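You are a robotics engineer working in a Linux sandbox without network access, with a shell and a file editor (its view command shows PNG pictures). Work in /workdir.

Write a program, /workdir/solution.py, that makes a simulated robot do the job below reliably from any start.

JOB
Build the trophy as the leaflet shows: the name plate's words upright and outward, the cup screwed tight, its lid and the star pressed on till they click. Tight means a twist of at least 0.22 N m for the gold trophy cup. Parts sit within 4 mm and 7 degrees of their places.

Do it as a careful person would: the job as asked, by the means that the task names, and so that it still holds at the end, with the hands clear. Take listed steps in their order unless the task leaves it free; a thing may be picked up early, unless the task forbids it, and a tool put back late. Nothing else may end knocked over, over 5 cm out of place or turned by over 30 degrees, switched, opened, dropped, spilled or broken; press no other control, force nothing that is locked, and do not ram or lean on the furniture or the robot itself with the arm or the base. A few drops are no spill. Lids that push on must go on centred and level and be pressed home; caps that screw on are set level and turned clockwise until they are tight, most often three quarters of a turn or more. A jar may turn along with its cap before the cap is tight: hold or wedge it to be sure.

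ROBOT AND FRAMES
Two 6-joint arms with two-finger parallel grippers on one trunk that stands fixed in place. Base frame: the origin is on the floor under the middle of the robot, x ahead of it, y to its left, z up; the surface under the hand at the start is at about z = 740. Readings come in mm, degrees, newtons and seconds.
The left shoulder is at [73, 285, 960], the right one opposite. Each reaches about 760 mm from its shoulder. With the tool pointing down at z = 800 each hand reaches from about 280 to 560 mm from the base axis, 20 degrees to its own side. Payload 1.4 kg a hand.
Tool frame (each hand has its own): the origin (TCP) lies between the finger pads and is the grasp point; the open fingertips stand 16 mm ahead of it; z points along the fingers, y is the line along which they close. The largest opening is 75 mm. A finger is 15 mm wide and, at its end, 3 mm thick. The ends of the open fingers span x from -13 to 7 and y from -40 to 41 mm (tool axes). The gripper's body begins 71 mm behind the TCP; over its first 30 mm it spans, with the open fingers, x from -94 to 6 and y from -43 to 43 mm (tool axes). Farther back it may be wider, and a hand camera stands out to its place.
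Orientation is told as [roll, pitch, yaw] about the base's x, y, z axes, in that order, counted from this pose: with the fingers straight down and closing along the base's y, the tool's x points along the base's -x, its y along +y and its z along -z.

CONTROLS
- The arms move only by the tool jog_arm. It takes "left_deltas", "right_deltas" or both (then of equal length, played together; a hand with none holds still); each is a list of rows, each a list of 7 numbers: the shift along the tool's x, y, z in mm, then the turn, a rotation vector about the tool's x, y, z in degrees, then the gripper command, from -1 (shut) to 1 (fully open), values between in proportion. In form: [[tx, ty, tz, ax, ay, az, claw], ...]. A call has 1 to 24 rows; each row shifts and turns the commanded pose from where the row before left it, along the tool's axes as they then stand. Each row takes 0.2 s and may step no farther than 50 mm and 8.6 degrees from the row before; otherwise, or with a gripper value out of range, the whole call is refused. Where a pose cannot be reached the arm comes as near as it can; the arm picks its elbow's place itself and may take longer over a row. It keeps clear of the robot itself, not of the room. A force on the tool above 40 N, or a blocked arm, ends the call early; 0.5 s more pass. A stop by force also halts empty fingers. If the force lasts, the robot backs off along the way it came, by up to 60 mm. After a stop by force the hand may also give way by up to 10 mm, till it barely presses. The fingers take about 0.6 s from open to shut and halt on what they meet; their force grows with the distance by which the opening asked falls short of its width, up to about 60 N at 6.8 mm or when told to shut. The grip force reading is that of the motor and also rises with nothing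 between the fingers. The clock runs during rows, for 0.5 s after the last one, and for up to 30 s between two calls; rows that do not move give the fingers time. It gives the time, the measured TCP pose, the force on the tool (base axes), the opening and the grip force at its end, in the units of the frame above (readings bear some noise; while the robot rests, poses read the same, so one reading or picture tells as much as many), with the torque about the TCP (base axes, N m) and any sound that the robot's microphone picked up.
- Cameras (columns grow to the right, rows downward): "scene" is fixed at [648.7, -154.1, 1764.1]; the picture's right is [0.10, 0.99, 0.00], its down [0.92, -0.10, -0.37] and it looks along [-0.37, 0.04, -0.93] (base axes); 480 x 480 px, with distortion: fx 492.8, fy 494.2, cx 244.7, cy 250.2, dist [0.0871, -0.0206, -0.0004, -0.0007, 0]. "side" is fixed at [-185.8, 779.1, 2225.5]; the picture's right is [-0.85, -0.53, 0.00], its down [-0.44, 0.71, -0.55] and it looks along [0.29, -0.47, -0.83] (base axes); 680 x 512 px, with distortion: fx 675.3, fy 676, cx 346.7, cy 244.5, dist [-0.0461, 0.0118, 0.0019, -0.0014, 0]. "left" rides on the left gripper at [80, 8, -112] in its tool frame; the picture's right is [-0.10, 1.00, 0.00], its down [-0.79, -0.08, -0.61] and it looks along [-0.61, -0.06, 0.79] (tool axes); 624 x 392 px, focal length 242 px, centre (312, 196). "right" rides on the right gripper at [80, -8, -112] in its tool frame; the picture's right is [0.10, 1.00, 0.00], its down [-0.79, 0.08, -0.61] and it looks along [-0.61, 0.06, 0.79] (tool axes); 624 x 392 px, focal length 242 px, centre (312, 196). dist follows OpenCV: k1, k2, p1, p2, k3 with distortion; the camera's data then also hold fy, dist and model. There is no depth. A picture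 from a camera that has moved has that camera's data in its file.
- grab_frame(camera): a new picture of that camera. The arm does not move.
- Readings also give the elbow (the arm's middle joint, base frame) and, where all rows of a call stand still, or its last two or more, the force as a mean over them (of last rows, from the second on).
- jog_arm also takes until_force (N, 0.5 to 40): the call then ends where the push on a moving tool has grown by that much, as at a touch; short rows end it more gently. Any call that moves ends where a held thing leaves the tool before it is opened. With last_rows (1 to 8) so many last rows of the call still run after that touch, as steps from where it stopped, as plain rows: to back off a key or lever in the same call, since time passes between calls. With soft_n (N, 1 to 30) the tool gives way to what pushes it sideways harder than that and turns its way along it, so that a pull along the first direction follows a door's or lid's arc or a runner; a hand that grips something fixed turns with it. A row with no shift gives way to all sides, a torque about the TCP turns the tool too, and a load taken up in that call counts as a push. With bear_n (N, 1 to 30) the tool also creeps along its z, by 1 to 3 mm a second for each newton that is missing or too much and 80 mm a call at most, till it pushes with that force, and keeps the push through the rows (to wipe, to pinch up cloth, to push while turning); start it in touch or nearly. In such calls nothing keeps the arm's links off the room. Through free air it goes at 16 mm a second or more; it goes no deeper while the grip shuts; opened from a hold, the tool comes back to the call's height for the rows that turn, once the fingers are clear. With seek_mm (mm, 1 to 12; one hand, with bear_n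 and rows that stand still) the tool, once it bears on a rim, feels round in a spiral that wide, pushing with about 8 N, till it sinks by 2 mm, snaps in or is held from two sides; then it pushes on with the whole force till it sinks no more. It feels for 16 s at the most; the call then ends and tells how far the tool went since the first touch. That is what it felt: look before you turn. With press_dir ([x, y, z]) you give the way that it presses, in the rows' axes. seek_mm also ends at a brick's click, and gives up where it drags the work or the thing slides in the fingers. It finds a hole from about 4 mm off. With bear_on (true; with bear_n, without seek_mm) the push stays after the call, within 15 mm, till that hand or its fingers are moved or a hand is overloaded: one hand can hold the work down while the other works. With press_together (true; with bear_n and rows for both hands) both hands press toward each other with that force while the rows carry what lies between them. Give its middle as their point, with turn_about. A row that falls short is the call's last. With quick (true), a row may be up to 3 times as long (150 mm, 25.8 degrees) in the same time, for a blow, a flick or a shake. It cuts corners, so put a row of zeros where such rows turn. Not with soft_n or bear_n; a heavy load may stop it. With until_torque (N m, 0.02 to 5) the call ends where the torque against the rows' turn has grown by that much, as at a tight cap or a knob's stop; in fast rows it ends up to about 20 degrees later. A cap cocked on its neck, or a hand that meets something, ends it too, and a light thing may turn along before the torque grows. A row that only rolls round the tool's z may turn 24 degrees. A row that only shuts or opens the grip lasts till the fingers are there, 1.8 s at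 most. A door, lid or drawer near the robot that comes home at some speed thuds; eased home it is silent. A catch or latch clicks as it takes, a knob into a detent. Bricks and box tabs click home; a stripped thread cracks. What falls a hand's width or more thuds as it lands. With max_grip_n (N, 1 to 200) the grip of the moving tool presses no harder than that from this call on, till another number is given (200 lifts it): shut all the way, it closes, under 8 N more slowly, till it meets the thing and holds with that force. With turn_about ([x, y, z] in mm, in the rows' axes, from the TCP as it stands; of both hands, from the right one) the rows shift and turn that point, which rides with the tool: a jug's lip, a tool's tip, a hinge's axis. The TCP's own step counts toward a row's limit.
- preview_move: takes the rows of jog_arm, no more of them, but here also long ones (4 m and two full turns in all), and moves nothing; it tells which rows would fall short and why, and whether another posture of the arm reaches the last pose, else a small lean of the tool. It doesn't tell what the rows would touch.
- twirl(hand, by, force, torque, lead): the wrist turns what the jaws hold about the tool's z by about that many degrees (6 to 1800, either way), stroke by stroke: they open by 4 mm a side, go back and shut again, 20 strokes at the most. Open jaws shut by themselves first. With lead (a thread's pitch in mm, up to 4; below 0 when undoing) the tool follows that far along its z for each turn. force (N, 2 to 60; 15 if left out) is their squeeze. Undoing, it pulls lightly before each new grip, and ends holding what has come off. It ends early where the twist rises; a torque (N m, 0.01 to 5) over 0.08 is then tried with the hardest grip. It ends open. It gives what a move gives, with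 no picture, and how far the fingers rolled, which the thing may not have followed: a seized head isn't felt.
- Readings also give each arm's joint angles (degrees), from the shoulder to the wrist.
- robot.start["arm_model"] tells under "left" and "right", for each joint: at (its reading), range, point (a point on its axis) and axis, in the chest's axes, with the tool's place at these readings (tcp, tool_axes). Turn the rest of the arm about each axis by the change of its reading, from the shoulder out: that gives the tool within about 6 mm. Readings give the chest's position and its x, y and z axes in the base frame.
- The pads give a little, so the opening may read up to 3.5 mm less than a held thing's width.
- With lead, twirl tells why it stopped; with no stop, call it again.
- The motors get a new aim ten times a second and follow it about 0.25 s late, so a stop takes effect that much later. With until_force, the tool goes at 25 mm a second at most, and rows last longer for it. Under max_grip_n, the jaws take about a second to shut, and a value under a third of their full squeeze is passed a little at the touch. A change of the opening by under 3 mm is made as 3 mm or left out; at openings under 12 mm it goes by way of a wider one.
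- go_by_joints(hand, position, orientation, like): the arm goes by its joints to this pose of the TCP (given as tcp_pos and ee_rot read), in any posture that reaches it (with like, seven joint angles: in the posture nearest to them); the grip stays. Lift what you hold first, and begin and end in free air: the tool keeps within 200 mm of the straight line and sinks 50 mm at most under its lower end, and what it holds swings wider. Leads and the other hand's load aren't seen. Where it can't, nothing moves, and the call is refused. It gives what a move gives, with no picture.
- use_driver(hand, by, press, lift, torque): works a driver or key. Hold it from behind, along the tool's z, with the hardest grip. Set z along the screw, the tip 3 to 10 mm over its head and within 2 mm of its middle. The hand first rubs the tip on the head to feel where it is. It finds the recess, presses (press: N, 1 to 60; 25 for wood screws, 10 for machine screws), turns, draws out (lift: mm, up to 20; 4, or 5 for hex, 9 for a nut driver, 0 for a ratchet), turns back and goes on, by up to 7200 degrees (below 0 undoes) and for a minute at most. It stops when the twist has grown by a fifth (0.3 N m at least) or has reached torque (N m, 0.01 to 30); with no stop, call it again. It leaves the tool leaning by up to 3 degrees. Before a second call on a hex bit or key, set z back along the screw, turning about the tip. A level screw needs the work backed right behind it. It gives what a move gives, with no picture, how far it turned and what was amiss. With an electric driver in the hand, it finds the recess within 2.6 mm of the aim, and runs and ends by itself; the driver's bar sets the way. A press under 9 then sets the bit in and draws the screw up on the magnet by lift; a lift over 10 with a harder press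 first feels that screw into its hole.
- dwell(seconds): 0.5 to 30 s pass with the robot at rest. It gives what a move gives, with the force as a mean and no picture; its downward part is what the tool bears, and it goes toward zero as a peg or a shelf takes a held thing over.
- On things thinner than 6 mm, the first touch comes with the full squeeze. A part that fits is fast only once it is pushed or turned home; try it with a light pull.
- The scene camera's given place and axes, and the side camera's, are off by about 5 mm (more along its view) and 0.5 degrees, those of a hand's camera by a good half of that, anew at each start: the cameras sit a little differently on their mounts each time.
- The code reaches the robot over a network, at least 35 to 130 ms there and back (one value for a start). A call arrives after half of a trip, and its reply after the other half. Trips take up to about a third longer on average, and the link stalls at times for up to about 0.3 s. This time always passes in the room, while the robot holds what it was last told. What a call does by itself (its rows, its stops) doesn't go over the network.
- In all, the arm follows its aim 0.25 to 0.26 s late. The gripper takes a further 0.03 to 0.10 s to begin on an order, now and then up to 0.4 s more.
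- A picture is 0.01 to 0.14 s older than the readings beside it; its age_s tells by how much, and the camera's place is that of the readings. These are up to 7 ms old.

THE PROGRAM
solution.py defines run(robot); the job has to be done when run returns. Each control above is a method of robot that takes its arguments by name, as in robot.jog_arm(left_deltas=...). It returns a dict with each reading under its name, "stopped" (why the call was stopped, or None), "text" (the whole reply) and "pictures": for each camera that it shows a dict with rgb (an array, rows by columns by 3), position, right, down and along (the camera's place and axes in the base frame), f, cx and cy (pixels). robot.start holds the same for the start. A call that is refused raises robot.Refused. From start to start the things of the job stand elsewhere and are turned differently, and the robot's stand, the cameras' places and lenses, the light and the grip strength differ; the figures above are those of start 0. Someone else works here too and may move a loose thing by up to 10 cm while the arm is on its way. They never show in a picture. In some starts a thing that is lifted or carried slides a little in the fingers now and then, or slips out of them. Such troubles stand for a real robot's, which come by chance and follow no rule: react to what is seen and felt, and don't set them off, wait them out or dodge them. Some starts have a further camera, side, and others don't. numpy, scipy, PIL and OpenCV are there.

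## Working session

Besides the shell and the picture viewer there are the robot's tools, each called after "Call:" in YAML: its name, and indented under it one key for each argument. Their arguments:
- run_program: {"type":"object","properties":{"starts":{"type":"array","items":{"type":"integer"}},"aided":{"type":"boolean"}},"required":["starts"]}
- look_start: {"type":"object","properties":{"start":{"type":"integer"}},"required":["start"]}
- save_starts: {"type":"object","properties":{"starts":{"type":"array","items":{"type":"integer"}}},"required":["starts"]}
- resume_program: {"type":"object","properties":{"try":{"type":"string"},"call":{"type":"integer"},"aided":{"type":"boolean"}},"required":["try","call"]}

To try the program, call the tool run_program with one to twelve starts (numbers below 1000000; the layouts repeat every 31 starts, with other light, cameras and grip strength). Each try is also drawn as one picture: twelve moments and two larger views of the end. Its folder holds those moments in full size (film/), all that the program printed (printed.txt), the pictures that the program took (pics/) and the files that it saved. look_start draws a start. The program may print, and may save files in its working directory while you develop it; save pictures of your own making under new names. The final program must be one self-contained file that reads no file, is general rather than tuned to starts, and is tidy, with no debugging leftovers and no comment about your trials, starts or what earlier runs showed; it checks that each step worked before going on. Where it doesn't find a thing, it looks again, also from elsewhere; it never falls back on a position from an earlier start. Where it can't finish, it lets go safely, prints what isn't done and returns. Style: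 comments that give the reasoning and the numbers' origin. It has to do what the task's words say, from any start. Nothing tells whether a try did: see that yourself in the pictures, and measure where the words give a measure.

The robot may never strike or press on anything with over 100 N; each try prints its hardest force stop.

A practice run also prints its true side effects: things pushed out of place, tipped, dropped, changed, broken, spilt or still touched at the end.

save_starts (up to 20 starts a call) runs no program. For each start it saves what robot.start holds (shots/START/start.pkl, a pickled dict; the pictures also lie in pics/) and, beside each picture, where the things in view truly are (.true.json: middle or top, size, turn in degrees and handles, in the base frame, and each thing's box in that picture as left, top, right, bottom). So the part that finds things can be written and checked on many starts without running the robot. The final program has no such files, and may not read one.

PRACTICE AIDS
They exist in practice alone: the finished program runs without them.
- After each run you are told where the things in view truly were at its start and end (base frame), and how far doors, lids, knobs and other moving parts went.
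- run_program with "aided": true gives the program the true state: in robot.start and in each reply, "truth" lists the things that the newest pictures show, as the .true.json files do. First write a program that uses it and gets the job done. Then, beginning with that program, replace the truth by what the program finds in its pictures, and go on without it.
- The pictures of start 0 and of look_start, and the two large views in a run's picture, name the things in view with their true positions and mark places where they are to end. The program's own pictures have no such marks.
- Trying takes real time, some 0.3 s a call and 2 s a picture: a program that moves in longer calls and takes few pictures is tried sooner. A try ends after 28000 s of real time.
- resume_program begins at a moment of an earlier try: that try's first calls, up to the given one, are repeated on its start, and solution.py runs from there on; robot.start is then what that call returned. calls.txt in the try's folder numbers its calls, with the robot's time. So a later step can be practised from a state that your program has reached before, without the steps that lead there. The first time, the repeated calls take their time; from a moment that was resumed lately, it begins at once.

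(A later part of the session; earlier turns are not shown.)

View /workdir/tmp/o.png

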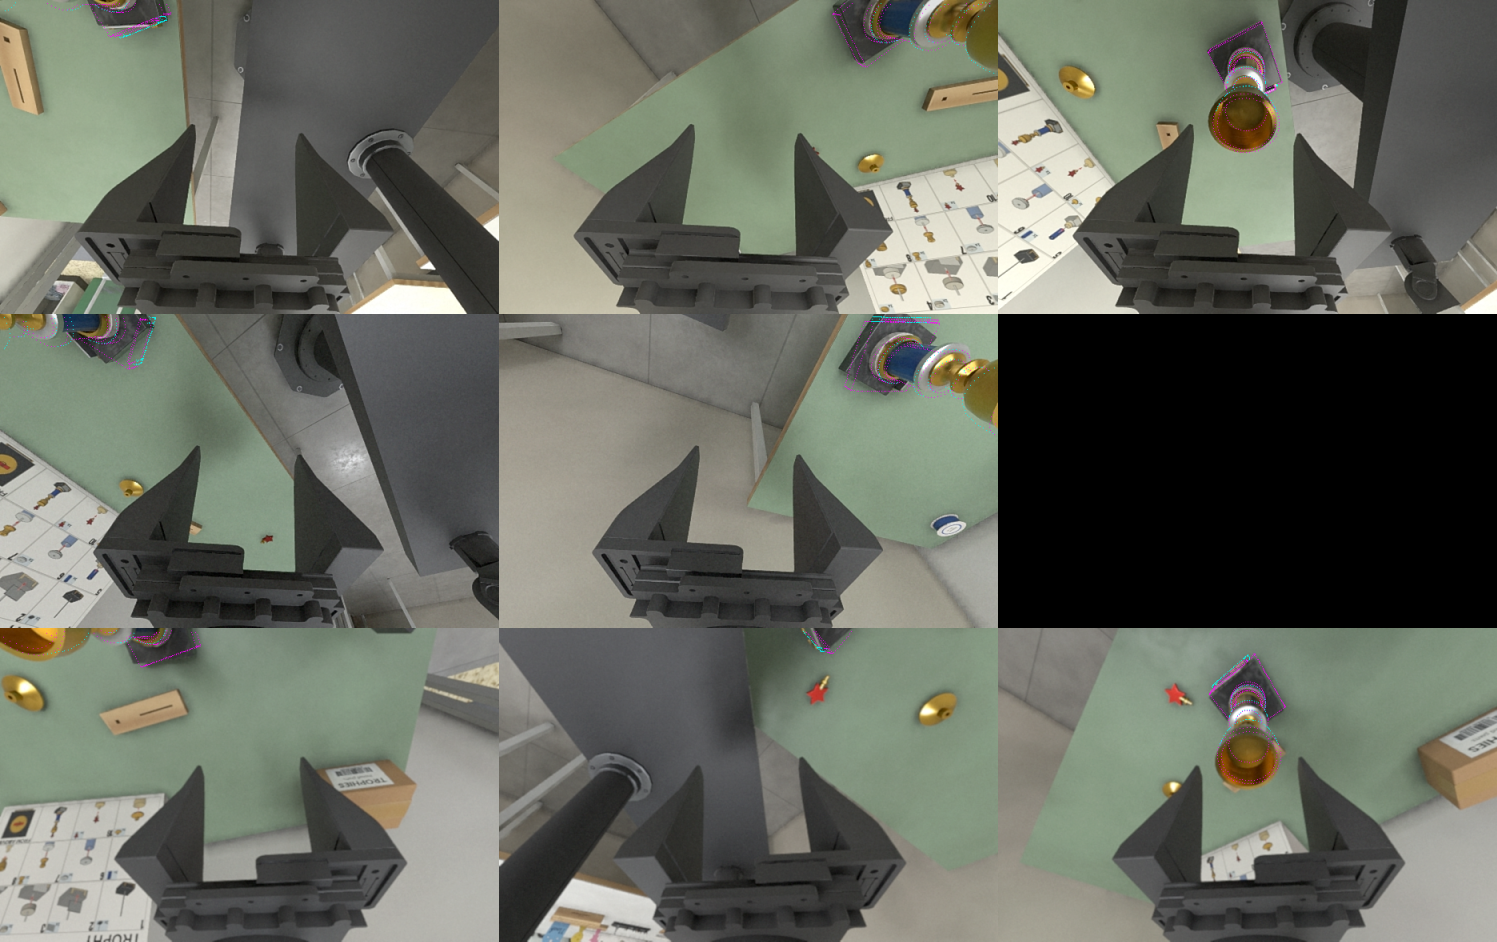

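```bash
cd /workdir && wc -l src/*.py && cat src/a_geo.py src/b_shapes.py src/c_parts.py
```

```text
   144 src/a_geo.py
   161 src/b_shapes.py
    65 src/c_parts.py
   191 src/d_view.py
   216 src/e_find.py
   205 src/f_arm.py
   139 src/g_room.py
   283 src/h_bench.py
   205 src/i_hands.py
   451 src/j_job.py
    13 src/z_run.py
  2073 total
import copy
import itertools
from collections import namedtuple
from functools import cached_property

import cv2
import numpy as np
from scipy.optimize import linear_sum_assignment
from scipy.spatial.distance import cdist
from scipy.spatial.transform import Rotation

# ---------------------------------------------------------------------------------------------
# Geometry. Poses are 4 x 4 matrices; lengths are in mm, angles in degrees.
# ---------------------------------------------------------------------------------------------

TABLE = 740.0                                   # height of the work top, from the job sheet
X, Y, Z = np.eye(3)
DOWN = np.diag([-1.0, 1.0, -1.0, 1.0])          # the tool's axes at roll = pitch = yaw = 0
norm = np.linalg.norm


def shift(*offset):
    """A translation, given as three numbers or as a vector; an array of vectors gives an array of poses."""
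    offset = np.asarray(offset[0] if len(offset) == 1 else offset, float)
    T = np.tile(np.eye(4), (*offset.shape[:-1], 1, 1))
    T[..., :3, 3] = offset
    return T


def turn(axis, degrees):
    """A rotation about a unit axis; an array of angles gives an array of poses."""
    a = np.radians(degrees)[..., None, None]
    K = np.zeros((4, 4))
    K[:3, :3] = np.cross(np.eye(3), axis)
    return np.eye(4) + np.sin(a) * K + (1 - np.cos(a)) * (K @ K)


def twist(vector):
    """The rotation with this rotation vector."""
    T = np.eye(4)
    T[:3, :3] = Rotation.from_rotvec(vector, degrees=True).as_matrix()
    return T


def rotvec(T):
    return Rotation.from_matrix(T[..., :3, :3]).as_rotvec(degrees=True)


def inverse(T):
    return np.linalg.inv(T)


def place(T):
    return T[..., :3, 3]


def carry(T, points):
    return np.asarray(points, float) @ T[:3, :3].T + place(T)


def about(point, T):
    """The rotation T, made about the given point."""
    return shift(point) @ T @ shift(-np.asarray(point))


def at(point, T):
    """The orientation of T, put at the given point."""
    T = T.copy()
    T[:3, 3] = point
    return T


def between(A, B, part):
    """The pose that part of the way from A to B."""
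    return at(place(A) + part * (place(B) - place(A)), twist(part * rotvec(B @ inverse(A))) @ A)


def heading(vector):
    return np.degrees(np.arctan2(vector[1], vector[0]))


def angle(u, v):
    return np.degrees(np.arctan2(norm(np.cross(u, v)), np.dot(u, v)))


def aligning(u, v):
    """The least rotation that brings direction u onto direction v."""
    axis = np.cross(u, v)
    return twist(axis / max(norm(axis), 1e-12) * angle(u, v))


def wrap(degrees, period=360):
    return (degrees + period / 2) % period - period / 2


# ---------------------------------------------------------------------------------------------
# The arms' kinematics in closed form. Link lengths and joint ranges are those of
# robot.start["arm_model"], less its third joint, which is locked; the elbow is kept 8 degrees
# short of straight. side is 1 (left) or -1.
# ---------------------------------------------------------------------------------------------

RANGES = np.array([[-148, 173], [-88, 118], [22, 175], [-88, 88], [2, 178], [-118, 118]], float)
UPPER_ARM, FOREARM, WRIST_DROP = 264.0, np.array([245.0, 0, 60]), 74.0
WRIST_TO_TCP = np.array([-44.0, 0, -166.3])


def shoulder(side):
    return np.array([60.0, 300.0 * side, 960.0])


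def chain(side, q):
    """Tool pose, joint places and joint axes for joint angles q (any leading shape)."""
    q = np.moveaxis(np.asarray(q, float), -1, 0)
    links = [(shoulder(side), -side * Z, q[0]), (20 * X, Y, q[1]), (UPPER_ARM * Z, Y, q[2] - 90),
             (FOREARM, Y, q[3] - 90), (-WRIST_DROP * Z, side * X, q[4] - 90), (0 * Z, side * Z, q[5])]
    T, places, axes = np.eye(4), [], []
    for offset, axis, degrees in links:
        T = T @ shift(offset) @ turn(axis, degrees)
        places.append(place(T))
        axes.append(T[..., :3, :3] @ axis)
    return T @ shift(WRIST_TO_TCP) @ DOWN, np.stack(places, -2), np.stack(axes, -2)


def solve_joints(side, T):
    """Elbow-up joint angles for tool poses T (any leading shape); NaN where it is too far."""
    flange = T @ DOWN @ shift(-WRIST_TO_TCP)
    x, y, z = np.moveaxis(place(flange) - shoulder(side), -1, 0)
    azimuth = np.degrees(np.arctan2(y, x))
    M = turn(Z, -azimuth) @ flange
    pitch = np.arctan2(M[..., 0, 2], M[..., 2, 2])
    swing = np.degrees(np.arcsin(np.clip(-M[..., 1, 2], -1, 1)))
    roll = np.degrees(np.arctan2(M[..., 1, 0], M[..., 1, 1]))
    out, up = np.hypot(x, y) - 20 + WRIST_DROP * np.sin(pitch), z + WRIST_DROP * np.cos(pitch)
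    span, a, b = np.hypot(out, up), UPPER_ARM, norm(FOREARM)
    with np.errstate(invalid='ignore'):
        lean = np.degrees(np.arctan2(out, up) - np.arccos((a * a + span ** 2 - b * b) / (2 * a * span)))
        bend = np.degrees(np.arccos((span ** 2 - a * a - b * b) / (2 * a * b))) + heading(FOREARM[::2])
    return np.stack([-side * azimuth, lean, bend, np.degrees(pitch) - lean - bend + 180,
                     90 + side * swing, side * roll], -1)


def leeway(q):
    """Degrees left to the nearest joint limit; very negative where there is no solution."""
    return np.nan_to_num(np.minimum(q - RANGES[:, 0], RANGES[:, 1] - q).min(-1), nan=-999)


# ---------------------------------------------------------------------------------------------
# Shapes. Each piece tells what lies inside it, which edges it offers to an eye (points,
# tangents, weights) and which point sets make up its outline.
# ---------------------------------------------------------------------------------------------

GREEN, GREY, GOLD, RED, BLUE = range(5)         # colour classes; GOLD takes in wood, GREY black and white
SKIN = 0.15                                     # an edge must not be hidden by its own surface


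def circle(radius, z, count):
    a = np.linspace(0, 2 * np.pi, count, endpoint=False)
    return np.c_[radius * np.cos(a), radius * np.sin(a), np.full(count, z)]


def segment(a, b, step, weight):
    count = int(norm(b - a) / step + 0.5)
    u = (np.arange(count)[:, None] + 0.5) / max(count, 1)
    return np.c_[a + u * (b - a), np.tile(np.r_[b - a, weight], (count, 1))]


class Lathe:
    """A turned piece: outer and bore are (radius, z) profiles, rings its crisp circular edges.

    Polished flanks mirror the table, so that their outline is faint; flank is its weight.
    """

    def __init__(self, colour, outer, bore=(), rings=(), flank=1.0):
        self.colour, self.rings, self.flank = colour, rings, flank
        self.outer, self.bore = np.array(outer, float), np.array(bore, float).reshape(-1, 2)
        self.patches = [np.vstack([circle(*a, 20), circle(*b, 20)]) for a, b in zip(outer, outer[1:])]

    def inside(self, P):
        r, z = np.hypot(P[..., 0], P[..., 1]), P[..., 2]
        solid = r < np.interp(z, self.outer[:, 1], self.outer[:, 0]) - SKIN
        if len(self.bore):
            solid &= r > np.interp(z, self.bore[:, 1], self.bore[:, 0], -1, -1) + SKIN
        return solid & (z > self.outer[0, 1] + SKIN) & (z < self.outer[-1, 1] - SKIN)

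    def edges(self, eye, step):
        found = []
        for radius, z in self.rings:
            P = circle(radius, z, int(max(10, 2 * np.pi * radius / step)))
            found.append(np.c_[P, -P[:, 1], P[:, 0], 0 * P[:, 0], np.ones(len(P))])
        # The outline of the flanks: ring points where the surface turns away from the eye.
        reach, bearing = max(norm(eye[:2]), 1e-6), heading(eye)
        slopes = np.arctan2(*np.diff(self.outer, axis=0).T)

        def grazing(radius, z, slope):
            cosine = (radius + np.tan(slope) * (eye[2] - z)) / reach
            return np.degrees(np.arccos(np.clip(cosine, -1, 1)))

        for a, b, slope in zip(self.outer, self.outer[1:], slopes):
            half = grazing(*a, slope)
            for sign in (-1, 1) if 0 < half < 180 else ():
                ends = carry(turn(Z, bearing + sign * half), [[a[0], 0, a[1]], [b[0], 0, b[1]]])
                found.append(segment(*ends, step, self.flank))
        for (radius, z), below, above in zip(self.outer, np.r_[np.pi / 2, slopes], np.r_[slopes, -np.pi / 2]):
            if below > above and (radius, z) not in self.rings:
                P = circle(radius, z, int(max(10, 2 * np.pi * radius / step)))
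                off = abs(wrap(heading(P.T) - bearing))
                P = P[(off > grazing(radius, z, below)) & (off < grazing(radius, z, above))]
                found.append(np.c_[P, -P[:, 1], P[:, 0], 0 * P[:, 0], np.full(len(P), self.flank)])
        return np.vstack(found)


class Prism:
    """A polygon drawn out from z = low to z = high."""

    def __init__(self, colour, polygon, low, high, weight=1.0):
        self.colour, self.weight, self.low, self.high = colour, weight, low, high
        self.polygon = np.array(polygon, float)
        self.sides = list(zip(self.polygon, np.roll(self.polygon, -1, 0)))
        middle = self.polygon.mean(0)
        self.patches = [np.array([[*p, z] for p in (a, b, middle) for z in (low, high)]) for a, b in self.sides]

    def inside(self, P):
        middle = self.polygon.mean(0)
        x, y = (P[..., k] + SKIN * np.sign(P[..., k] - middle[k]) for k in (0, 1))
        solid = np.zeros(x.shape, bool)
        for a, b in self.sides:
            if a[1] != b[1]:
                solid ^= ((a[1] > y) != (b[1] > y)) & (x < a[0] + (y - a[1]) * (b[0] - a[0]) / (b[1] - a[1]))
        return solid & (P[..., 2] > self.low + SKIN) & (P[..., 2] < self.high - SKIN)

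    def edges(self, eye, step):
        lines = [(np.r_[a, z], np.r_[b, z]) for a, b in self.sides for z in (self.low, self.high)]
        lines += [(np.r_[a, self.low], np.r_[a, self.high]) for a in self.polygon]
        return np.vstack([segment(a, b, step, self.weight) for a, b in lines])


def box(colour, xs, ys, zs, weight=1.0):
    return Prism(colour, [(xs[i], ys[j]) for i, j in ((0, 0), (1, 0), (1, 1), (0, 1))], *zs, weight)


class Finger:
    """A finger that lies on the +y side of its pad's plane; rows are (z, least x, most x, thickness)."""

    colour = GREY

    def __init__(self, rows, grown=0.0):
        self.rows = np.array(rows, float) + grown * np.array([0, -1, 1, 1])
        self.rows[-1, 0] += grown
        corners = [[(x, y, z) for x in (x0, x1) for y in (0, thick)] for z, x0, x1, thick in self.rows]
        self.corners = np.array(corners)
        self.patches = [np.vstack(pair) for pair in zip(self.corners, self.corners[1:])]

    def inside(self, P):
        x0, x1, thick = (np.interp(P[..., 2], self.rows[:, 0], self.rows[:, k], np.nan, np.nan) for k in (1, 2, 3))
        return (P[..., 0] > x0 + SKIN) & (P[..., 0] < x1 - SKIN) & (P[..., 1] > SKIN) & (P[..., 1] < thick - SKIN)

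    def edges(self, eye, step):
        """The outline that the hand's own camera sees: the pad's far edge, the back's near edge, the tip."""
        line = np.vstack([self.corners[:, 0], self.corners[::-1, 3]])
        return np.vstack([segment(a, b, step, 1.0) for a, b in zip(line, line[1:])])


class Model:
    """Pieces, each with its pose in the model's frame."""

    # Distances along a line of sight at which it is tested for cover: fine near the edge itself.
    SIGHT = np.r_[np.arange(0.6, 6, 0.6), np.arange(6, 30, 1.5), np.arange(30, 200, 3)]

    def __init__(self, *pieces):
        self.pieces = [p if isinstance(p, tuple) else (p, np.eye(4)) for p in pieces]

    def __add__(self, other):
        return Model(*self.pieces, *other.pieces)

    def moved(self, T):
        return Model(*[(piece, T @ P) for piece, P in self.pieces])

    @cached_property
    def points(self):
        return np.vstack([carry(T, np.vstack(piece.patches)) for piece, T in self.pieces])

    @cached_property
    def middle(self):
        return (self.points.min(0) + self.points.max(0)) / 2

    def hides(self, points, eye):
        ways = (eye - points) / norm(eye - points, axis=1, keepdims=True)
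        hidden = np.zeros(len(points), bool)
        for piece, T in self.pieces:
            corners = np.vstack(piece.patches)
            samples = carry(inverse(T), points)[:, None] + (ways @ T[:3, :3])[:, None] * self.SIGHT[:, None]
            near = ((samples > corners.min(0) - 1) & (samples < corners.max(0) + 1)).all(2)
            hidden[np.nonzero(near)[0][piece.inside(samples[near])]] = True
        return hidden

    def edges(self, eye, step):
        """Rows of point, tangent and weight for the edges that the eye sees."""
        found = []
        for piece, T in self.pieces:
            E = piece.edges(carry(inverse(T), eye), step)
            found.append(np.c_[carry(T, E[:, :3]), E[:, 3:6] @ T[:3, :3].T, E[:, 6]])
        E = np.vstack(found)
        E = E[E[:, 6] > 0]
        E[:, 3:6] /= norm(E[:, 3:6], axis=1, keepdims=True)
        return E[~self.hides(E[:, :3], eye)]


# ---------------------------------------------------------------------------------------------
# The kit and the gripper, as measured in close-up pictures. A part's origin is the middle of
# its underside, with z up as it stands in the finished trophy.
# ---------------------------------------------------------------------------------------------

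BORE = 3.15                                     # radius of the holes that go over the 6 mm rod
ROD_TIP = 169.0                                 # above the table
THREAD = 4.5                                    # the cup's way down its thread: turns, and mm
PLATE_IN_STAND = shift(-25, 0, 4)
STAR_MIDDLE = 30.0                              # above the peg's end


def through(height):
    return [(BORE, 0), (BORE, height)]


def star_outline(tip, notch):
    return [carry(turn(Z, 36 * k), [0, notch if k % 2 else tip, 0])[:2] for k in range(10)]


MODELS = {
    'base': Model(box(GREY, (-44.7, 44.7), (-44.7, 44.7), (1.5, 30)),
                  Lathe(GREY, [(3, 30), (3, ROD_TIP)], flank=0.5),
                  box(GOLD, (-35.5, 35.5), (-50, -45), (3, 5), 0.4),
                  box(GOLD, (-35.5, -28), (-50, -45), (5, 23), 0.4),
                  box(GOLD, (28, 35.5), (-50, -45), (5, 23), 0.4)),
    'plate': Model(box(GREY, (-31, 31), (-1, 1), (0, 38))),
    'stand': Model(box(GOLD, (-75, 75), (-20, 20), (0, 14)), box(GREY, (49, 55), (-3, 3), (14, 14.2))),
    'drum': Model(Lathe(GREY, [(27.85, 0), (27.85, 18)], through(18), [(27.85, 18), (BORE, 18)])),
    'dish': Model(Lathe(GOLD, [(26, 0), (26.8, 2), (26.8, 6), (24.6, 12)], through(2.3) + [(21.8, 2.31), (21.8, 12)],
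                        [(24.6, 12), (21.8, 12), (21.8, 2.31), (BORE, 2.3)], 0.3)),
    'column': Model(Lathe(BLUE, [(19.55, 0), (19.55, 70)], [(16.8, 0), (16.8, 70)], [(19.55, 70), (16.8, 70)])),
    'top': Model(Lathe(GREY, [(16.5, 0), (16.5, 6), (23.85, 6.01), (23.85, 13.5), (18, 16)], through(16),
                       [(23.85, 13.5), (BORE, 16)], 0.5)),
    'stem': Model(Lathe(GOLD, [(16, 0), (16, 3.7), (9, 9), (9, 24), (12, 28)], through(28),
                        [(16, 3.7), (12, 28), (BORE, 28)], 0.5)),
    'cup': Model(Lathe(GOLD, [(14.2, 0), (14.2, 2.5), (7, 8), (7, 14), (19.7, 22), (24, 30), (26.5, 42), (27.6, 58)],
                       [(19.5, 32.5), (24.1, 58)], [(14.2, 2.5), (27.6, 58), (24.1, 58), (19.5, 32.5)], 0.3)),
    'lid': Model(Lathe(GOLD, [(23, 0), (23, 6), (28, 6.01), (28, 8.8), (7.9, 18.5), (7.9, 30)], [(3.2, 20), (3.2, 30)],
                       [(28, 8.8), (7.9, 18.5), (7.9, 30), (3.2, 30)], 0.5)),
    'star': Model((Prism(RED, star_outline(19, 9.3), -3, 3), shift(0, 0, STAR_MIDDLE) @ turn(X, 90)),
                  Lathe(GOLD, [(2.5, 0), (2.5, 8), (7, 8.01), (7, 11), (3.4, 11.01), (3.4, 21)], (),
                        [(7, 8.01), (7, 11)], 0.7)),
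}
MODELS['rack'] = MODELS['stand'] + MODELS['plate'].moved(PLATE_IN_STAND)
# Lying down, the star rests on its collar and its top point, which tips it by 5.5 degrees.
STAR_LYING = shift(0, STAR_MIDDLE, 7.9) @ turn(X, 95.5)


def resting(name):
    """A part's pose as it is laid out on the table."""
    return STAR_LYING if name == 'star' else np.eye(4)


FINGER = [(-55.7, -51.9, 10.6, 21.4), (-13.6, -25.9, 8.4, 6.5), (3.9, -14.5, 7.8, 3.9), (15.6, -3.4, 7.7, 1.6)]
PALM = Model(box(GREY, (-94, 13), (-62, 62), (-100, -55), 0))
MOUNTS = {1: shift(80, 7.85, -111.1) @ twist([-28.43, -31.37, 91.75]),      # hand cameras in the tool frame
          -1: shift(80, -7.85, -112.2) @ twist([-30.56, -27.71, 81.08])}


def fingers(opening, grown=0.0):
    finger, pad = Finger(FINGER, grown), shift(0, opening / 2 - grown / 2, 0)
    return Model((finger, pad), (finger, np.diag([1.0, -1, 1, 1]) @ pad))
```

```bash
cd /workdir && cat src/d_view.py src/e_find.py
```

```text
# ---------------------------------------------------------------------------------------------
# Pictures: colour classes, and the fit of a model's edges.
# ---------------------------------------------------------------------------------------------

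UNSEEN = 5                                      # class of the pixels that the hand itself covers


def camera_pose(picture):
    axes = np.c_[picture['right'], picture['down'], picture['along']]
    return shift(picture['position']) @ twist(Rotation.from_matrix(axes).as_rotvec(degrees=True))


class View:
    """A picture without distortion, and the pose that its camera is taken to have."""

    def __init__(self, picture, table_hue=None):
        self.f, self.centre = picture['f'], np.array([picture['cx'], picture['cy']]) - 0.5
        self.pose, self.cover, self.reading = camera_pose(picture), Model(), None
        rgb = picture['rgb']
        if 'dist' in picture:
            ideal = np.array([[self.f, 0, self.centre[0]], [0, self.f, self.centre[1]], [0, 0, 1]])
            lens = ideal.copy()
            lens[1, 1] = picture['fy']
            rgb = cv2.undistort(rgb, lens, np.array(picture['dist']), None, ideal)
        self.rgb, self.size = rgb.astype(np.float32), np.array(rgb.shape[1::-1])
        # Log ratios of the channels are the same in light and shade. Counted from the table's own
        # ratios, they don't depend on a camera's colour cast either.
        log = np.log(cv2.GaussianBlur(self.rgb, (0, 0), 0.7) + 8)
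        hue = log[..., 1:2] - log[..., ::2]
        if table_hue is None:
            table_hue = np.median(hue[(hue[..., 0] > 0) & (hue.sum(2) > 0.27) & (log.mean(2) > 4)], axis=0)
        self.table_hue = table_hue
        over_red, over_blue = np.moveaxis(hue - table_hue, 2, 0)
        self.labels = np.select(
            [(abs(over_red) < 0.075) & (abs(over_blue) < 0.13) & (log.mean(2) > 3.6),
             (over_red < -0.65) & (over_blue < -0.5 * over_red - 0.3),
             (over_blue < -0.5) & (over_red > 0.1),
             over_blue - 0.7 * over_red > 0.26],
            [GREEN, RED, BLUE, GOLD], GREY).astype(np.uint8)
        # Edges are looked for in brightness and, with more weight, in hue: shadows have none.
        log = np.log(self.rgb + 20)
        self.tones = np.dstack([log.mean(2), 2 * (log[..., 1] - log[..., 0]), 1.2 * (log[..., 1] - log[..., 2])])

    def posed(self, pose):
        """The same picture, in a frame in which its camera has that pose."""
        view = copy.copy(self)
        view.pose, view.cover = pose, self.cover.moved(pose @ inverse(self.pose))
        return view

    def pixels(self, points):
        P = carry(inverse(self.pose), points)
        return P[..., :2] / np.maximum(P[..., 2:], 1e-3) * self.f + self.centre

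    def shows(self, pixels, border=3):
        return ((pixels > border) & (pixels < self.size - 1 - border)).all(-1)

    def rays(self, pixels):
        flat = (np.asarray(pixels) - self.centre) / self.f
        ways = np.concatenate([flat, np.ones_like(flat[..., :1])], -1) @ self.pose[:3, :3].T
        return ways / norm(ways, axis=-1, keepdims=True)

    def on_level(self, pixels, z):
        ways = self.rays(pixels)
        return place(self.pose) + ways * (z - self.pose[2, 3]) / np.minimum(ways[..., 2:], -1e-3)

    def paint(self, model, canvas, corner=(0, 0), colour=None):
        """Draws the model's pieces, the farthest first, in their colour classes."""
        patches = [(piece.colour, carry(T, P)) for piece, T in model.pieces for P in piece.patches]
        for own, P in sorted(patches, key=lambda patch: -norm(patch[1].mean(0) - place(self.pose))):
            outline = cv2.convexHull(np.clip((self.pixels(P) - corner) * 8, -3e4, 3e4).astype(np.int32))
            cv2.fillConvexPoly(canvas, outline, int(own if colour is None else colour), shift=3)
        return canvas

    def blobs(self, colours):
        """Middle (pixels), area and long axis of each patch of these colour classes."""
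        mask = cv2.morphologyEx(np.isin(self.labels, colours).astype(np.uint8), cv2.MORPH_OPEN, np.ones((3, 3)))
        found = []
        for outline in cv2.findContours(mask, cv2.RETR_CCOMP, cv2.CHAIN_APPROX_NONE)[0]:
            m = cv2.moments(outline)
            if m['m00'] > 15 and cv2.contourArea(outline, oriented=True) < 0:
                slope = 0.5 * np.arctan2(2 * m['mu11'], m['mu20'] - m['mu02'])
                found.append((np.array([m['m10'], m['m01']]) / m['m00'], m['m00'] + len(outline) / 2,
                              np.array([np.cos(slope), np.sin(slope)])))
        return found

    def likeness(self, model):
        """0 to 1: the overlap of the model's colours with the picture's, close around the model."""
        uv = self.pixels(model.points)
        low, high = np.maximum(uv.min(0) - 6, 0).astype(int), np.minimum(uv.max(0) + 7, self.size).astype(int)
        if (high - low < 8).any():
            return 0.0
        seen = self.labels[low[1]:high[1], low[0]:high[0]]
        drawn = self.paint(model, np.zeros(seen.shape, np.uint8), low)
        near = (cv2.dilate(drawn, np.ones((9, 9))) > 0) & (seen != UNSEEN)
        pairs = [(drawn > 0, seen > 0)] + [(drawn == c, seen == c) for c in {p.colour for p, _ in model.pieces}]
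        if (near & (drawn > 0)).sum() < 40:
            return 0.0
        return np.mean([((a & b & near).sum() + 5) / (((a | b) & near).sum() + 5) for a, b in pairs])

    def contour(self, model, T, cover):
        """The edges of the model at pose T that show in this picture, about 2.5 pixels apart."""
        eye = carry(inverse(T), place(self.pose))
        E = model.edges(eye, 2.5 * norm(eye - model.middle) / self.f)
        E = E[self.shows(self.pixels(carry(T, E[:, :3])))]
        return E[~cover.hides(carry(T, E[:, :3]), place(self.pose))]

    def normals(self, E, T):
        points = carry(T, E[:, :3])
        uv = self.pixels(points)
        along = self.pixels(points + 0.2 * E[:, 3:6] @ T[:3, :3].T) - uv
        return points, uv, along[:, ::-1] * [-1, 1] / (norm(along, axis=1, keepdims=True) + 1e-9)

    def profiles(self, image, uv, normals, steps):
        """The image across each edge point, as a mean over three pixels along the edge."""
        grid = uv[:, None] + normals[:, None] * steps[:, None]
        along = normals[:, None, ::-1] * [-1, 1]
        return np.mean([cv2.remap(image, (grid + k * along).astype(np.float32), None, cv2.INTER_CUBIC,
                                  borderMode=cv2.BORDER_REPLICATE) for k in (-1, 0, 1)], axis=0)

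    def nearest_edges(self, uv, normals, reach):
        """Offset of the likeliest edge along each normal, and its strength from 0 to 1."""
        steps = np.arange(-reach - 2, reach + 2.01, 0.5)
        slope, plain = (norm(P[:, 2:] - P[:, :-2], axis=2) for P in
                        (self.profiles(image, uv, normals, steps) for image in (self.tones, self.rgb)))
        steps, rows = steps[1:-1], np.arange(len(uv))
        peak = (slope[:, 2:-2] >= slope[:, 1:-3]) & (slope[:, 2:-2] > slope[:, 3:-1])
        merit = peak * np.minimum(slope, 0.2 + 0.2 * slope)[:, 2:-2] * np.exp(-(steps[2:-2] / reach) ** 2)
        k = merit.argmax(1) + 2
        strength = np.clip((slope[rows, k] - 0.03) / 0.1, 0, 1) * peak[rows, k - 2]
        # The logarithm shifts an edge to its dark side, so its exact place is taken from plain values.
        k += np.argmax([plain[rows, k + d] for d in (-1, 0, 1)], axis=0) - 1
        a, b, c = (plain[rows, k + d] for d in (-1, 0, 1))
        return steps[k] + np.clip(0.25 * (a - c) / np.minimum(a - 2 * b + c, -1e-6), -0.25, 0.25), strength

    def best_shift(self, uv, normals, weights, reach):
        """The shift in whole pixels that lays the most edge points on edges of their own direction."""
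        low = np.floor(uv.min(0)) - reach - 3
        size = (np.ceil(uv.max(0)) + reach + 4 - low).astype(int)
        tones = cv2.warpAffine(self.tones, np.c_[np.eye(2), -low], tuple(size), borderMode=cv2.BORDER_REPLICATE)
        gy, gx = np.gradient(cv2.GaussianBlur(tones, (0, 0), 0.8), axis=(0, 1))
        xx, xy, yy = (gx * gx).sum(2), (gx * gy).sum(2), (gy * gy).sum(2)
        shifts = np.mgrid[-reach:reach + 1, -reach:reach + 1].reshape(2, -1).T
        u, v = np.moveaxis(np.round(uv - low).astype(int) + shifts[:, None], 2, 0)
        nx, ny = normals.T
        across = np.maximum(nx * nx * xx[v, u] + 2 * nx * ny * xy[v, u] + ny * ny * yy[v, u], 0)
        response = np.sqrt(across) - np.sqrt(np.maximum(xx[v, u] + yy[v, u] - across, 0))
        merit = np.tanh(np.maximum(response, 0) / 0.08) @ weights
        return shifts[np.argmax(merit * (1 - 0.15 * (norm(shifts, axis=1) / reach) ** 2))]

    def fit(self, model, guess, spread, reach=0, cover=None):
        """Fits the model's edges to the picture's.

        spread: how far the guess may be off, as three shifts of the model's middle and three
        turns about it. reach: pixels to search for the whole model first. Returns a Fit.
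        """
        cover = self.cover if cover is None else self.cover + cover
        prior = np.diag(1 / np.square(np.asarray(spread, float)))
        pivot, T, state = carry(guess, model.middle), guess, np.zeros(6)
        for band in ([0] if reach else []) + [4, 3, 2, 2, 1.5, 1.5]:
            if band in (0, 4, 2):
                E = self.contour(model, T, cover)
                if len(E) < 12:
                    return Fit(guess, np.zeros((6, 6)), np.zeros((1, 2)), np.ones(1), np.zeros(1))
            points, uv, normals = self.normals(E, T)
            if band:
                offsets, strength = self.nearest_edges(uv, normals, band)
            else:
                offsets, strength = normals @ self.best_shift(uv, normals, E[:, 6], reach), 1.0
            P = carry(inverse(self.pose), points)
            slope = np.c_[normals, -(normals * P[:, :2]).sum(1) / P[:, 2]] * self.f / P[:, 2:] @ self.pose[:3, :3].T
            J = np.c_[slope, np.radians(np.cross(points - pivot - state[:3], slope))]
            step = np.zeros(6)
            for _ in range(4):
                # Neighbouring points share their errors, so each counts as if it were off by a pixel.
                weights = E[:, 6] * strength / (1 + ((offsets - J @ step) / (band / 3 or 99)) ** 2)
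                information = J.T @ (J * weights[:, None])
                step = np.linalg.solve(information + prior, J.T @ (weights * offsets) - prior @ state)
            state += step
            T = shift(state[:3]) @ about(pivot, twist(state[3:])) @ guess
        return Fit(T, information, uv, E[:, 6], strength * np.exp(-((offsets - J @ step) / 0.9) ** 2))


class Fit:
    """A fitted pose, its information matrix, and for each edge point: pixel, weight, and agreement from 0 to 1."""

    def __init__(self, pose, information, pixels, weights, agreement):
        self.pose, self.information = pose, information
        self.pixels, self.weights, self.agreement = pixels, weights, agreement
        self.support = np.average(agreement, weights=weights)


# ---------------------------------------------------------------------------------------------
# Finding things on the table, and measuring the arms' errors by them.
# ---------------------------------------------------------------------------------------------

KIT = ('base', 'rack', 'drum', 'dish', 'column', 'top', 'stem', 'cup', 'lid', 'star')
ROUND = KIT[2:-1]
STANDING = (10, 10, 10, 0.02, 0.02, 0.02)       # spreads for View.fit: a round part on the table
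TURNED = (10, 10, 10, 0.02, 0.02, 10)           # the same for a thing whose heading shows
SYMMETRY = {'base': 4, 'rack': 2, 'stand': 2, 'star': 5}      # headings with nearly the same outline


def merit(view, model, fit):
    """0 to 1: how well edges and colours together bear a fit out."""
    return np.sqrt(fit.support * view.likeness(model.moved(fit.pose)))


def sightings(view, name, model):
    """Tries the thing on every patch of its colour. Returns (merit, pose) pairs."""
    rest, folds = resting(name), SYMMETRY.get(name, 0)
    # The first piece is a thing's body; a half-built trophy is best told by its blue column.
    body = Model(model.pieces[0], *(pair for pair in model.pieces[1:] if pair[0].colour == BLUE)).moved(rest)
    patch = Model(body.pieces[-1])
    found = []
    for middle, area, long_axis in view.blobs([patch.pieces[0][0].colour]):
        spot = view.on_level(middle, TABLE + patch.middle[2]) - patch.middle * Z
        if norm(spot - place(view.pose)) > 1600:
            continue
        yaws = np.arange(0, 360 / folds, 12) if folds else [0]
        if folds == 2:
            yaws = [heading(np.subtract(*view.on_level([middle + long_axis, middle], TABLE)))]
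        guesses = [shift(spot) @ turn(Z, yaw) for yaw in yaws]
        outline = cv2.convexHull(view.pixels(carry(guesses[0], patch.points)).astype(np.float32))
        if not 0.3 < area / max(cv2.contourArea(outline), 1) < 1.8:
            continue
        guess = max(guesses, key=lambda T: view.likeness(body.moved(T)))
        if view.likeness(body.moved(guess)) < 0.35:
            continue
        spread = TURNED if folds else STANDING
        fit = view.fit(body if folds else model, guess, spread, 7)
        if folds:
            poses = [fit.pose @ turn(Z, 360 * k / folds) @ rest for k in range(folds)]
            fits = [view.fit(model, T, spread) for T in poses]
            fit = max(fits, key=lambda f: merit(view, model, f))
        found.append((merit(view, model, fit), on_table(view, model, fit.pose, rest)))
    return found


def on_table(view, model, T, rest):
    """Slides a fitted pose along the line of sight till the thing rests on the table."""
    way = carry(T, model.middle) - place(view.pose)
    return shift(way * (TABLE + rest[2, 3] - T[2, 3]) / way[2]) @ T


def identify(seen, taken=()):
    """The pose of each thing, by vote over its sightings (name: list). No two share a spot, nor one of those taken."""
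    names, spots, votes = list(seen), list(taken), []
    for name in names:
        for score, T in seen[name]:
            middle = carry(T, MODELS[name].middle)[:2]
            k = next((k for k, spot in enumerate(spots) if norm(spot - middle) < 25), len(spots))
            if score > 0.5 and k >= len(taken):
                spots += [middle] * (k == len(spots))
                votes.append((name, k, score ** 4, T))
    tally = np.zeros((len(names), len(spots)))
    for name, k, weight, _ in votes:
        tally[names.index(name), k] += weight
    poses = {}
    for row, k in zip(*linear_sum_assignment(-tally)):
        own = [(weight, T) for name, spot, weight, T in votes if (name, spot) == (names[row], k)]
        if tally[row, k] > 0.4:
            poses[names[row]] = max((T for _, T in own), key=lambda T: sum(
                weight * np.exp(-norm(place(T) - place(U)) / 5 - norm(rotvec(T @ inverse(U))) / 10) for weight, U in own))
    return poses


class Rig:
    """Where an arm's tool and camera truly are, given the joint angles that it reads.

    The errors are six joint offsets, a shift of the shoulder, a shift of the tool and a turn of
    the camera. Their spreads follow the job sheet: 2 to 6 degrees, mostly in the wrist.
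    """

    SPREAD = np.r_[1.5, 1.5, 1.5, 5, 3, 3, [15] * 3, [0.5] * 3, [0.3] * 3]
    SAG = np.array([0, 0.4, 0.3, 0.9, 2.4, 0]) / 300    # degrees per mm of the hand's lever, measured

    def __init__(self, side):
        self.side, self.mount, self.errors = side, MOUNTS[side], np.zeros(len(self.SPREAD))

    def sag(self, q):
        tool, places, axes = chain(self.side, q)
        weight_at = place(tool @ shift(-44, 0, -90))
        return self.SAG * (np.cross(axes, weight_at[..., None, :] - places) @ -Z)

    def tool(self, q, errors=None):
        e = self.errors if errors is None else errors
        return shift(e[6:9]) @ chain(self.side, q + e[:6] + self.sag(q))[0] @ shift(e[9:12])

    def joints(self, T):
        e = self.errors
        q = solve_joints(self.side, shift(-e[6:9]) @ T @ shift(-e[9:12])) - e[:6]
        return q - self.sag(q - self.sag(q))

    def camera(self, q, errors=None):
        e = self.errors if errors is None else errors
        return self.tool(q, e) @ twist(e[12:]) @ self.mount

    def measure_mount(self, views):
        """The open fingers show where the camera sits (about 3 mm and 0.3 degrees off its drawing)."""
        views = [view.posed(MOUNTS[self.side]) for view in views]
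        for view in views:
            view.cover = PALM
        poses = np.array([view.fit(fingers(75), np.eye(4), [3] * 3 + [0.3] * 3, 14).pose for view in views])
        self.mount = inverse(shift(np.median(place(poses), 0)) @ twist(np.median(rotvec(poses), 0))) @ MOUNTS[self.side]


def adjust(rigs, marks, spread, pictures, tolerance):
    """One robust step of bundle adjustment on the rigs' errors and the marks' places.

    marks: (present places, expected places); spread: of the expected ones, per axis.
    pictures: (rig, joint angles, [(mark's index, its place in the camera frame, covariance)]).
    Each picture is also allowed its own 1 mm and 0.15 degrees, for sag and play in the joints.
    """
    places, expected = marks
    n = len(Rig.SPREAD)
    state = np.concatenate([rig.errors for rig in rigs] + [(places - expected).ravel()])
    H = np.diag(1 / np.concatenate([Rig.SPREAD] * len(rigs) + [spread] * len(places)) ** 2.0)
    g = -H @ state
    for rig, q, seen in pictures:
        if not seen:
            continue
        index, points, covariances = (np.array(column) for column in zip(*seen))
        C, first = rig.camera(q), n * rigs.index(rig)
        world = carry(C, points)
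        misfit = world - places[index]
        J = np.zeros((len(seen), 3, len(state)))
        for k, nudge in enumerate(np.eye(n) * 0.01):
            J[:, :, first + k] = (carry(rig.camera(q, rig.errors + nudge), points) - world) / 0.01
        play = np.vstack([np.c_[np.eye(3), np.radians(0.15) * np.cross(np.eye(3), p - place(C))] for p in world])
        S = play @ play.T
        for k, covariance in enumerate(C[:3, :3] @ covariances @ C[:3, :3].T):
            rows = slice(3 * k, 3 * k + 3)
            J[k, :, n * len(rigs) + 3 * index[k]:][:, :3] = -np.eye(3)
            distance = misfit[k] @ np.linalg.solve(covariance + tolerance ** 2 * np.eye(3), misfit[k])
            S[rows, rows] += covariance * (1 + distance) ** 2
        J = J.reshape(-1, len(state))
        weighted = np.linalg.solve(S, J).T
        H, g = H + weighted @ J, g - weighted @ misfit.ravel()
    step = np.linalg.solve(H, g)
    for k, rig in enumerate(rigs):
        rig.errors = rig.errors + step[n * k:n * k + n]
    places += step[n * len(rigs):].reshape(-1, 3)


def small_blobs(view):
    """Middles (pixels) of the patches that have the size of a part, from the stem to the base."""
    found = []
    for middle, area, _ in view.blobs([GREY, GOLD, RED, BLUE]):
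        distance = norm(view.on_level(middle, TABLE) - place(view.pose))
        if 300 < area * (distance / view.f) ** 2 < 20000 and distance < 1600:
            found.append(middle)
    return np.reshape(found, (-1, 2))


def align_roughly(rig, views, marks):
    """Brings a hand's pictures into line with the marks that the fixed camera has found."""
    pairs = [(view, small_blobs(view)) for view in views]
    pairs = [(view, view.posed(np.eye(4)).rays(blobs)) for view, blobs in pairs if len(blobs)]
    wrists = np.mgrid[-10:10.1:2, -8:8.1:2, -8:8.1:2].reshape(3, -1).T
    score = np.zeros(len(wrists))
    for view, rays in pairs:
        C = inverse(rig.camera(view.reading + np.c_[0 * wrists, wrists]))
        ways = marks @ C[:, :3, :3].transpose(0, 2, 1) + place(C)[:, None]
        cosines = (ways / norm(ways, axis=2, keepdims=True) @ rays.T).max(1)
        score += np.exp((cosines - 1) / np.radians(2.5) ** 2).sum(1)
    rig.errors[3:6] += wrists[score.argmax()]
    places = marks.copy()
    for tolerance in (20, 20, 15, 10, 7, 5, 5):
        pictures = []
        for view, rays in pairs:
            ways = carry(inverse(rig.camera(view.reading)), places)
            nearest = (ways / norm(ways, axis=1, keepdims=True) @ rays.T).argmax(0)
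            pictures.append((rig, view.reading, [(k, ray * norm(ways[k]), 16 * np.eye(3) + 1e5 * np.outer(ray, ray))
                                                 for k, ray in zip(nearest, rays)]))
        adjust([rig], (places, marks), [6, 6, 10], pictures, tolerance)


def calibrate(surveys, poses):
    """Refines the rigs and the things' poses by the edges in all pictures; surveys: {rig: views}."""
    names = list(poses)
    expected = np.array([carry(poses[name], MODELS[name].middle) for name in names])
    places = expected.copy()
    for reach in (8, 3):
        pictures, turns = [], {name: [0.0] for name in names}
        for rig, views in surveys.items():
            for view in views:
                view, seen = view.posed(rig.camera(view.reading)), []
                for k, name in enumerate(names):
                    model, R = MODELS[name], view.pose[:3, :3]
                    others = sum((MODELS[other].moved(poses[other]) for other in names if other != name and
                                  norm(place(poses[other]) - places[k]) < 150), Model())
                    fit = view.fit(model, poses[name], TURNED if name in SYMMETRY else STANDING, reach, others)
                    if merit(view, model, fit) > 0.55:
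                        point = carry(inverse(view.pose) @ fit.pose, model.middle)
                        # Blur may make a small thing look a few percent larger or smaller: nearer or farther.
                        covariance = R.T @ np.linalg.inv(fit.information[:3, :3] + 1e-4 * np.eye(3)) @ R
                        seen.append((k, point, covariance + 0.04 ** 2 * np.outer(point, point) + 0.1 * np.eye(3)))
                        turns[name].append(rotvec(fit.pose @ inverse(poses[name]))[2])
                pictures.append((rig, view.reading, seen))
        for tolerance in (6, 3, 2, 2):
            adjust(list(surveys), (places, expected), [50, 50, 0.3], pictures, tolerance)
        for k, name in enumerate(names):
            T = turn(Z, np.median(turns[name])) @ poses[name]
            poses[name] = shift((places[k] - carry(T, MODELS[name].middle)) * [1, 1, 0]) @ T
    return pictures
```

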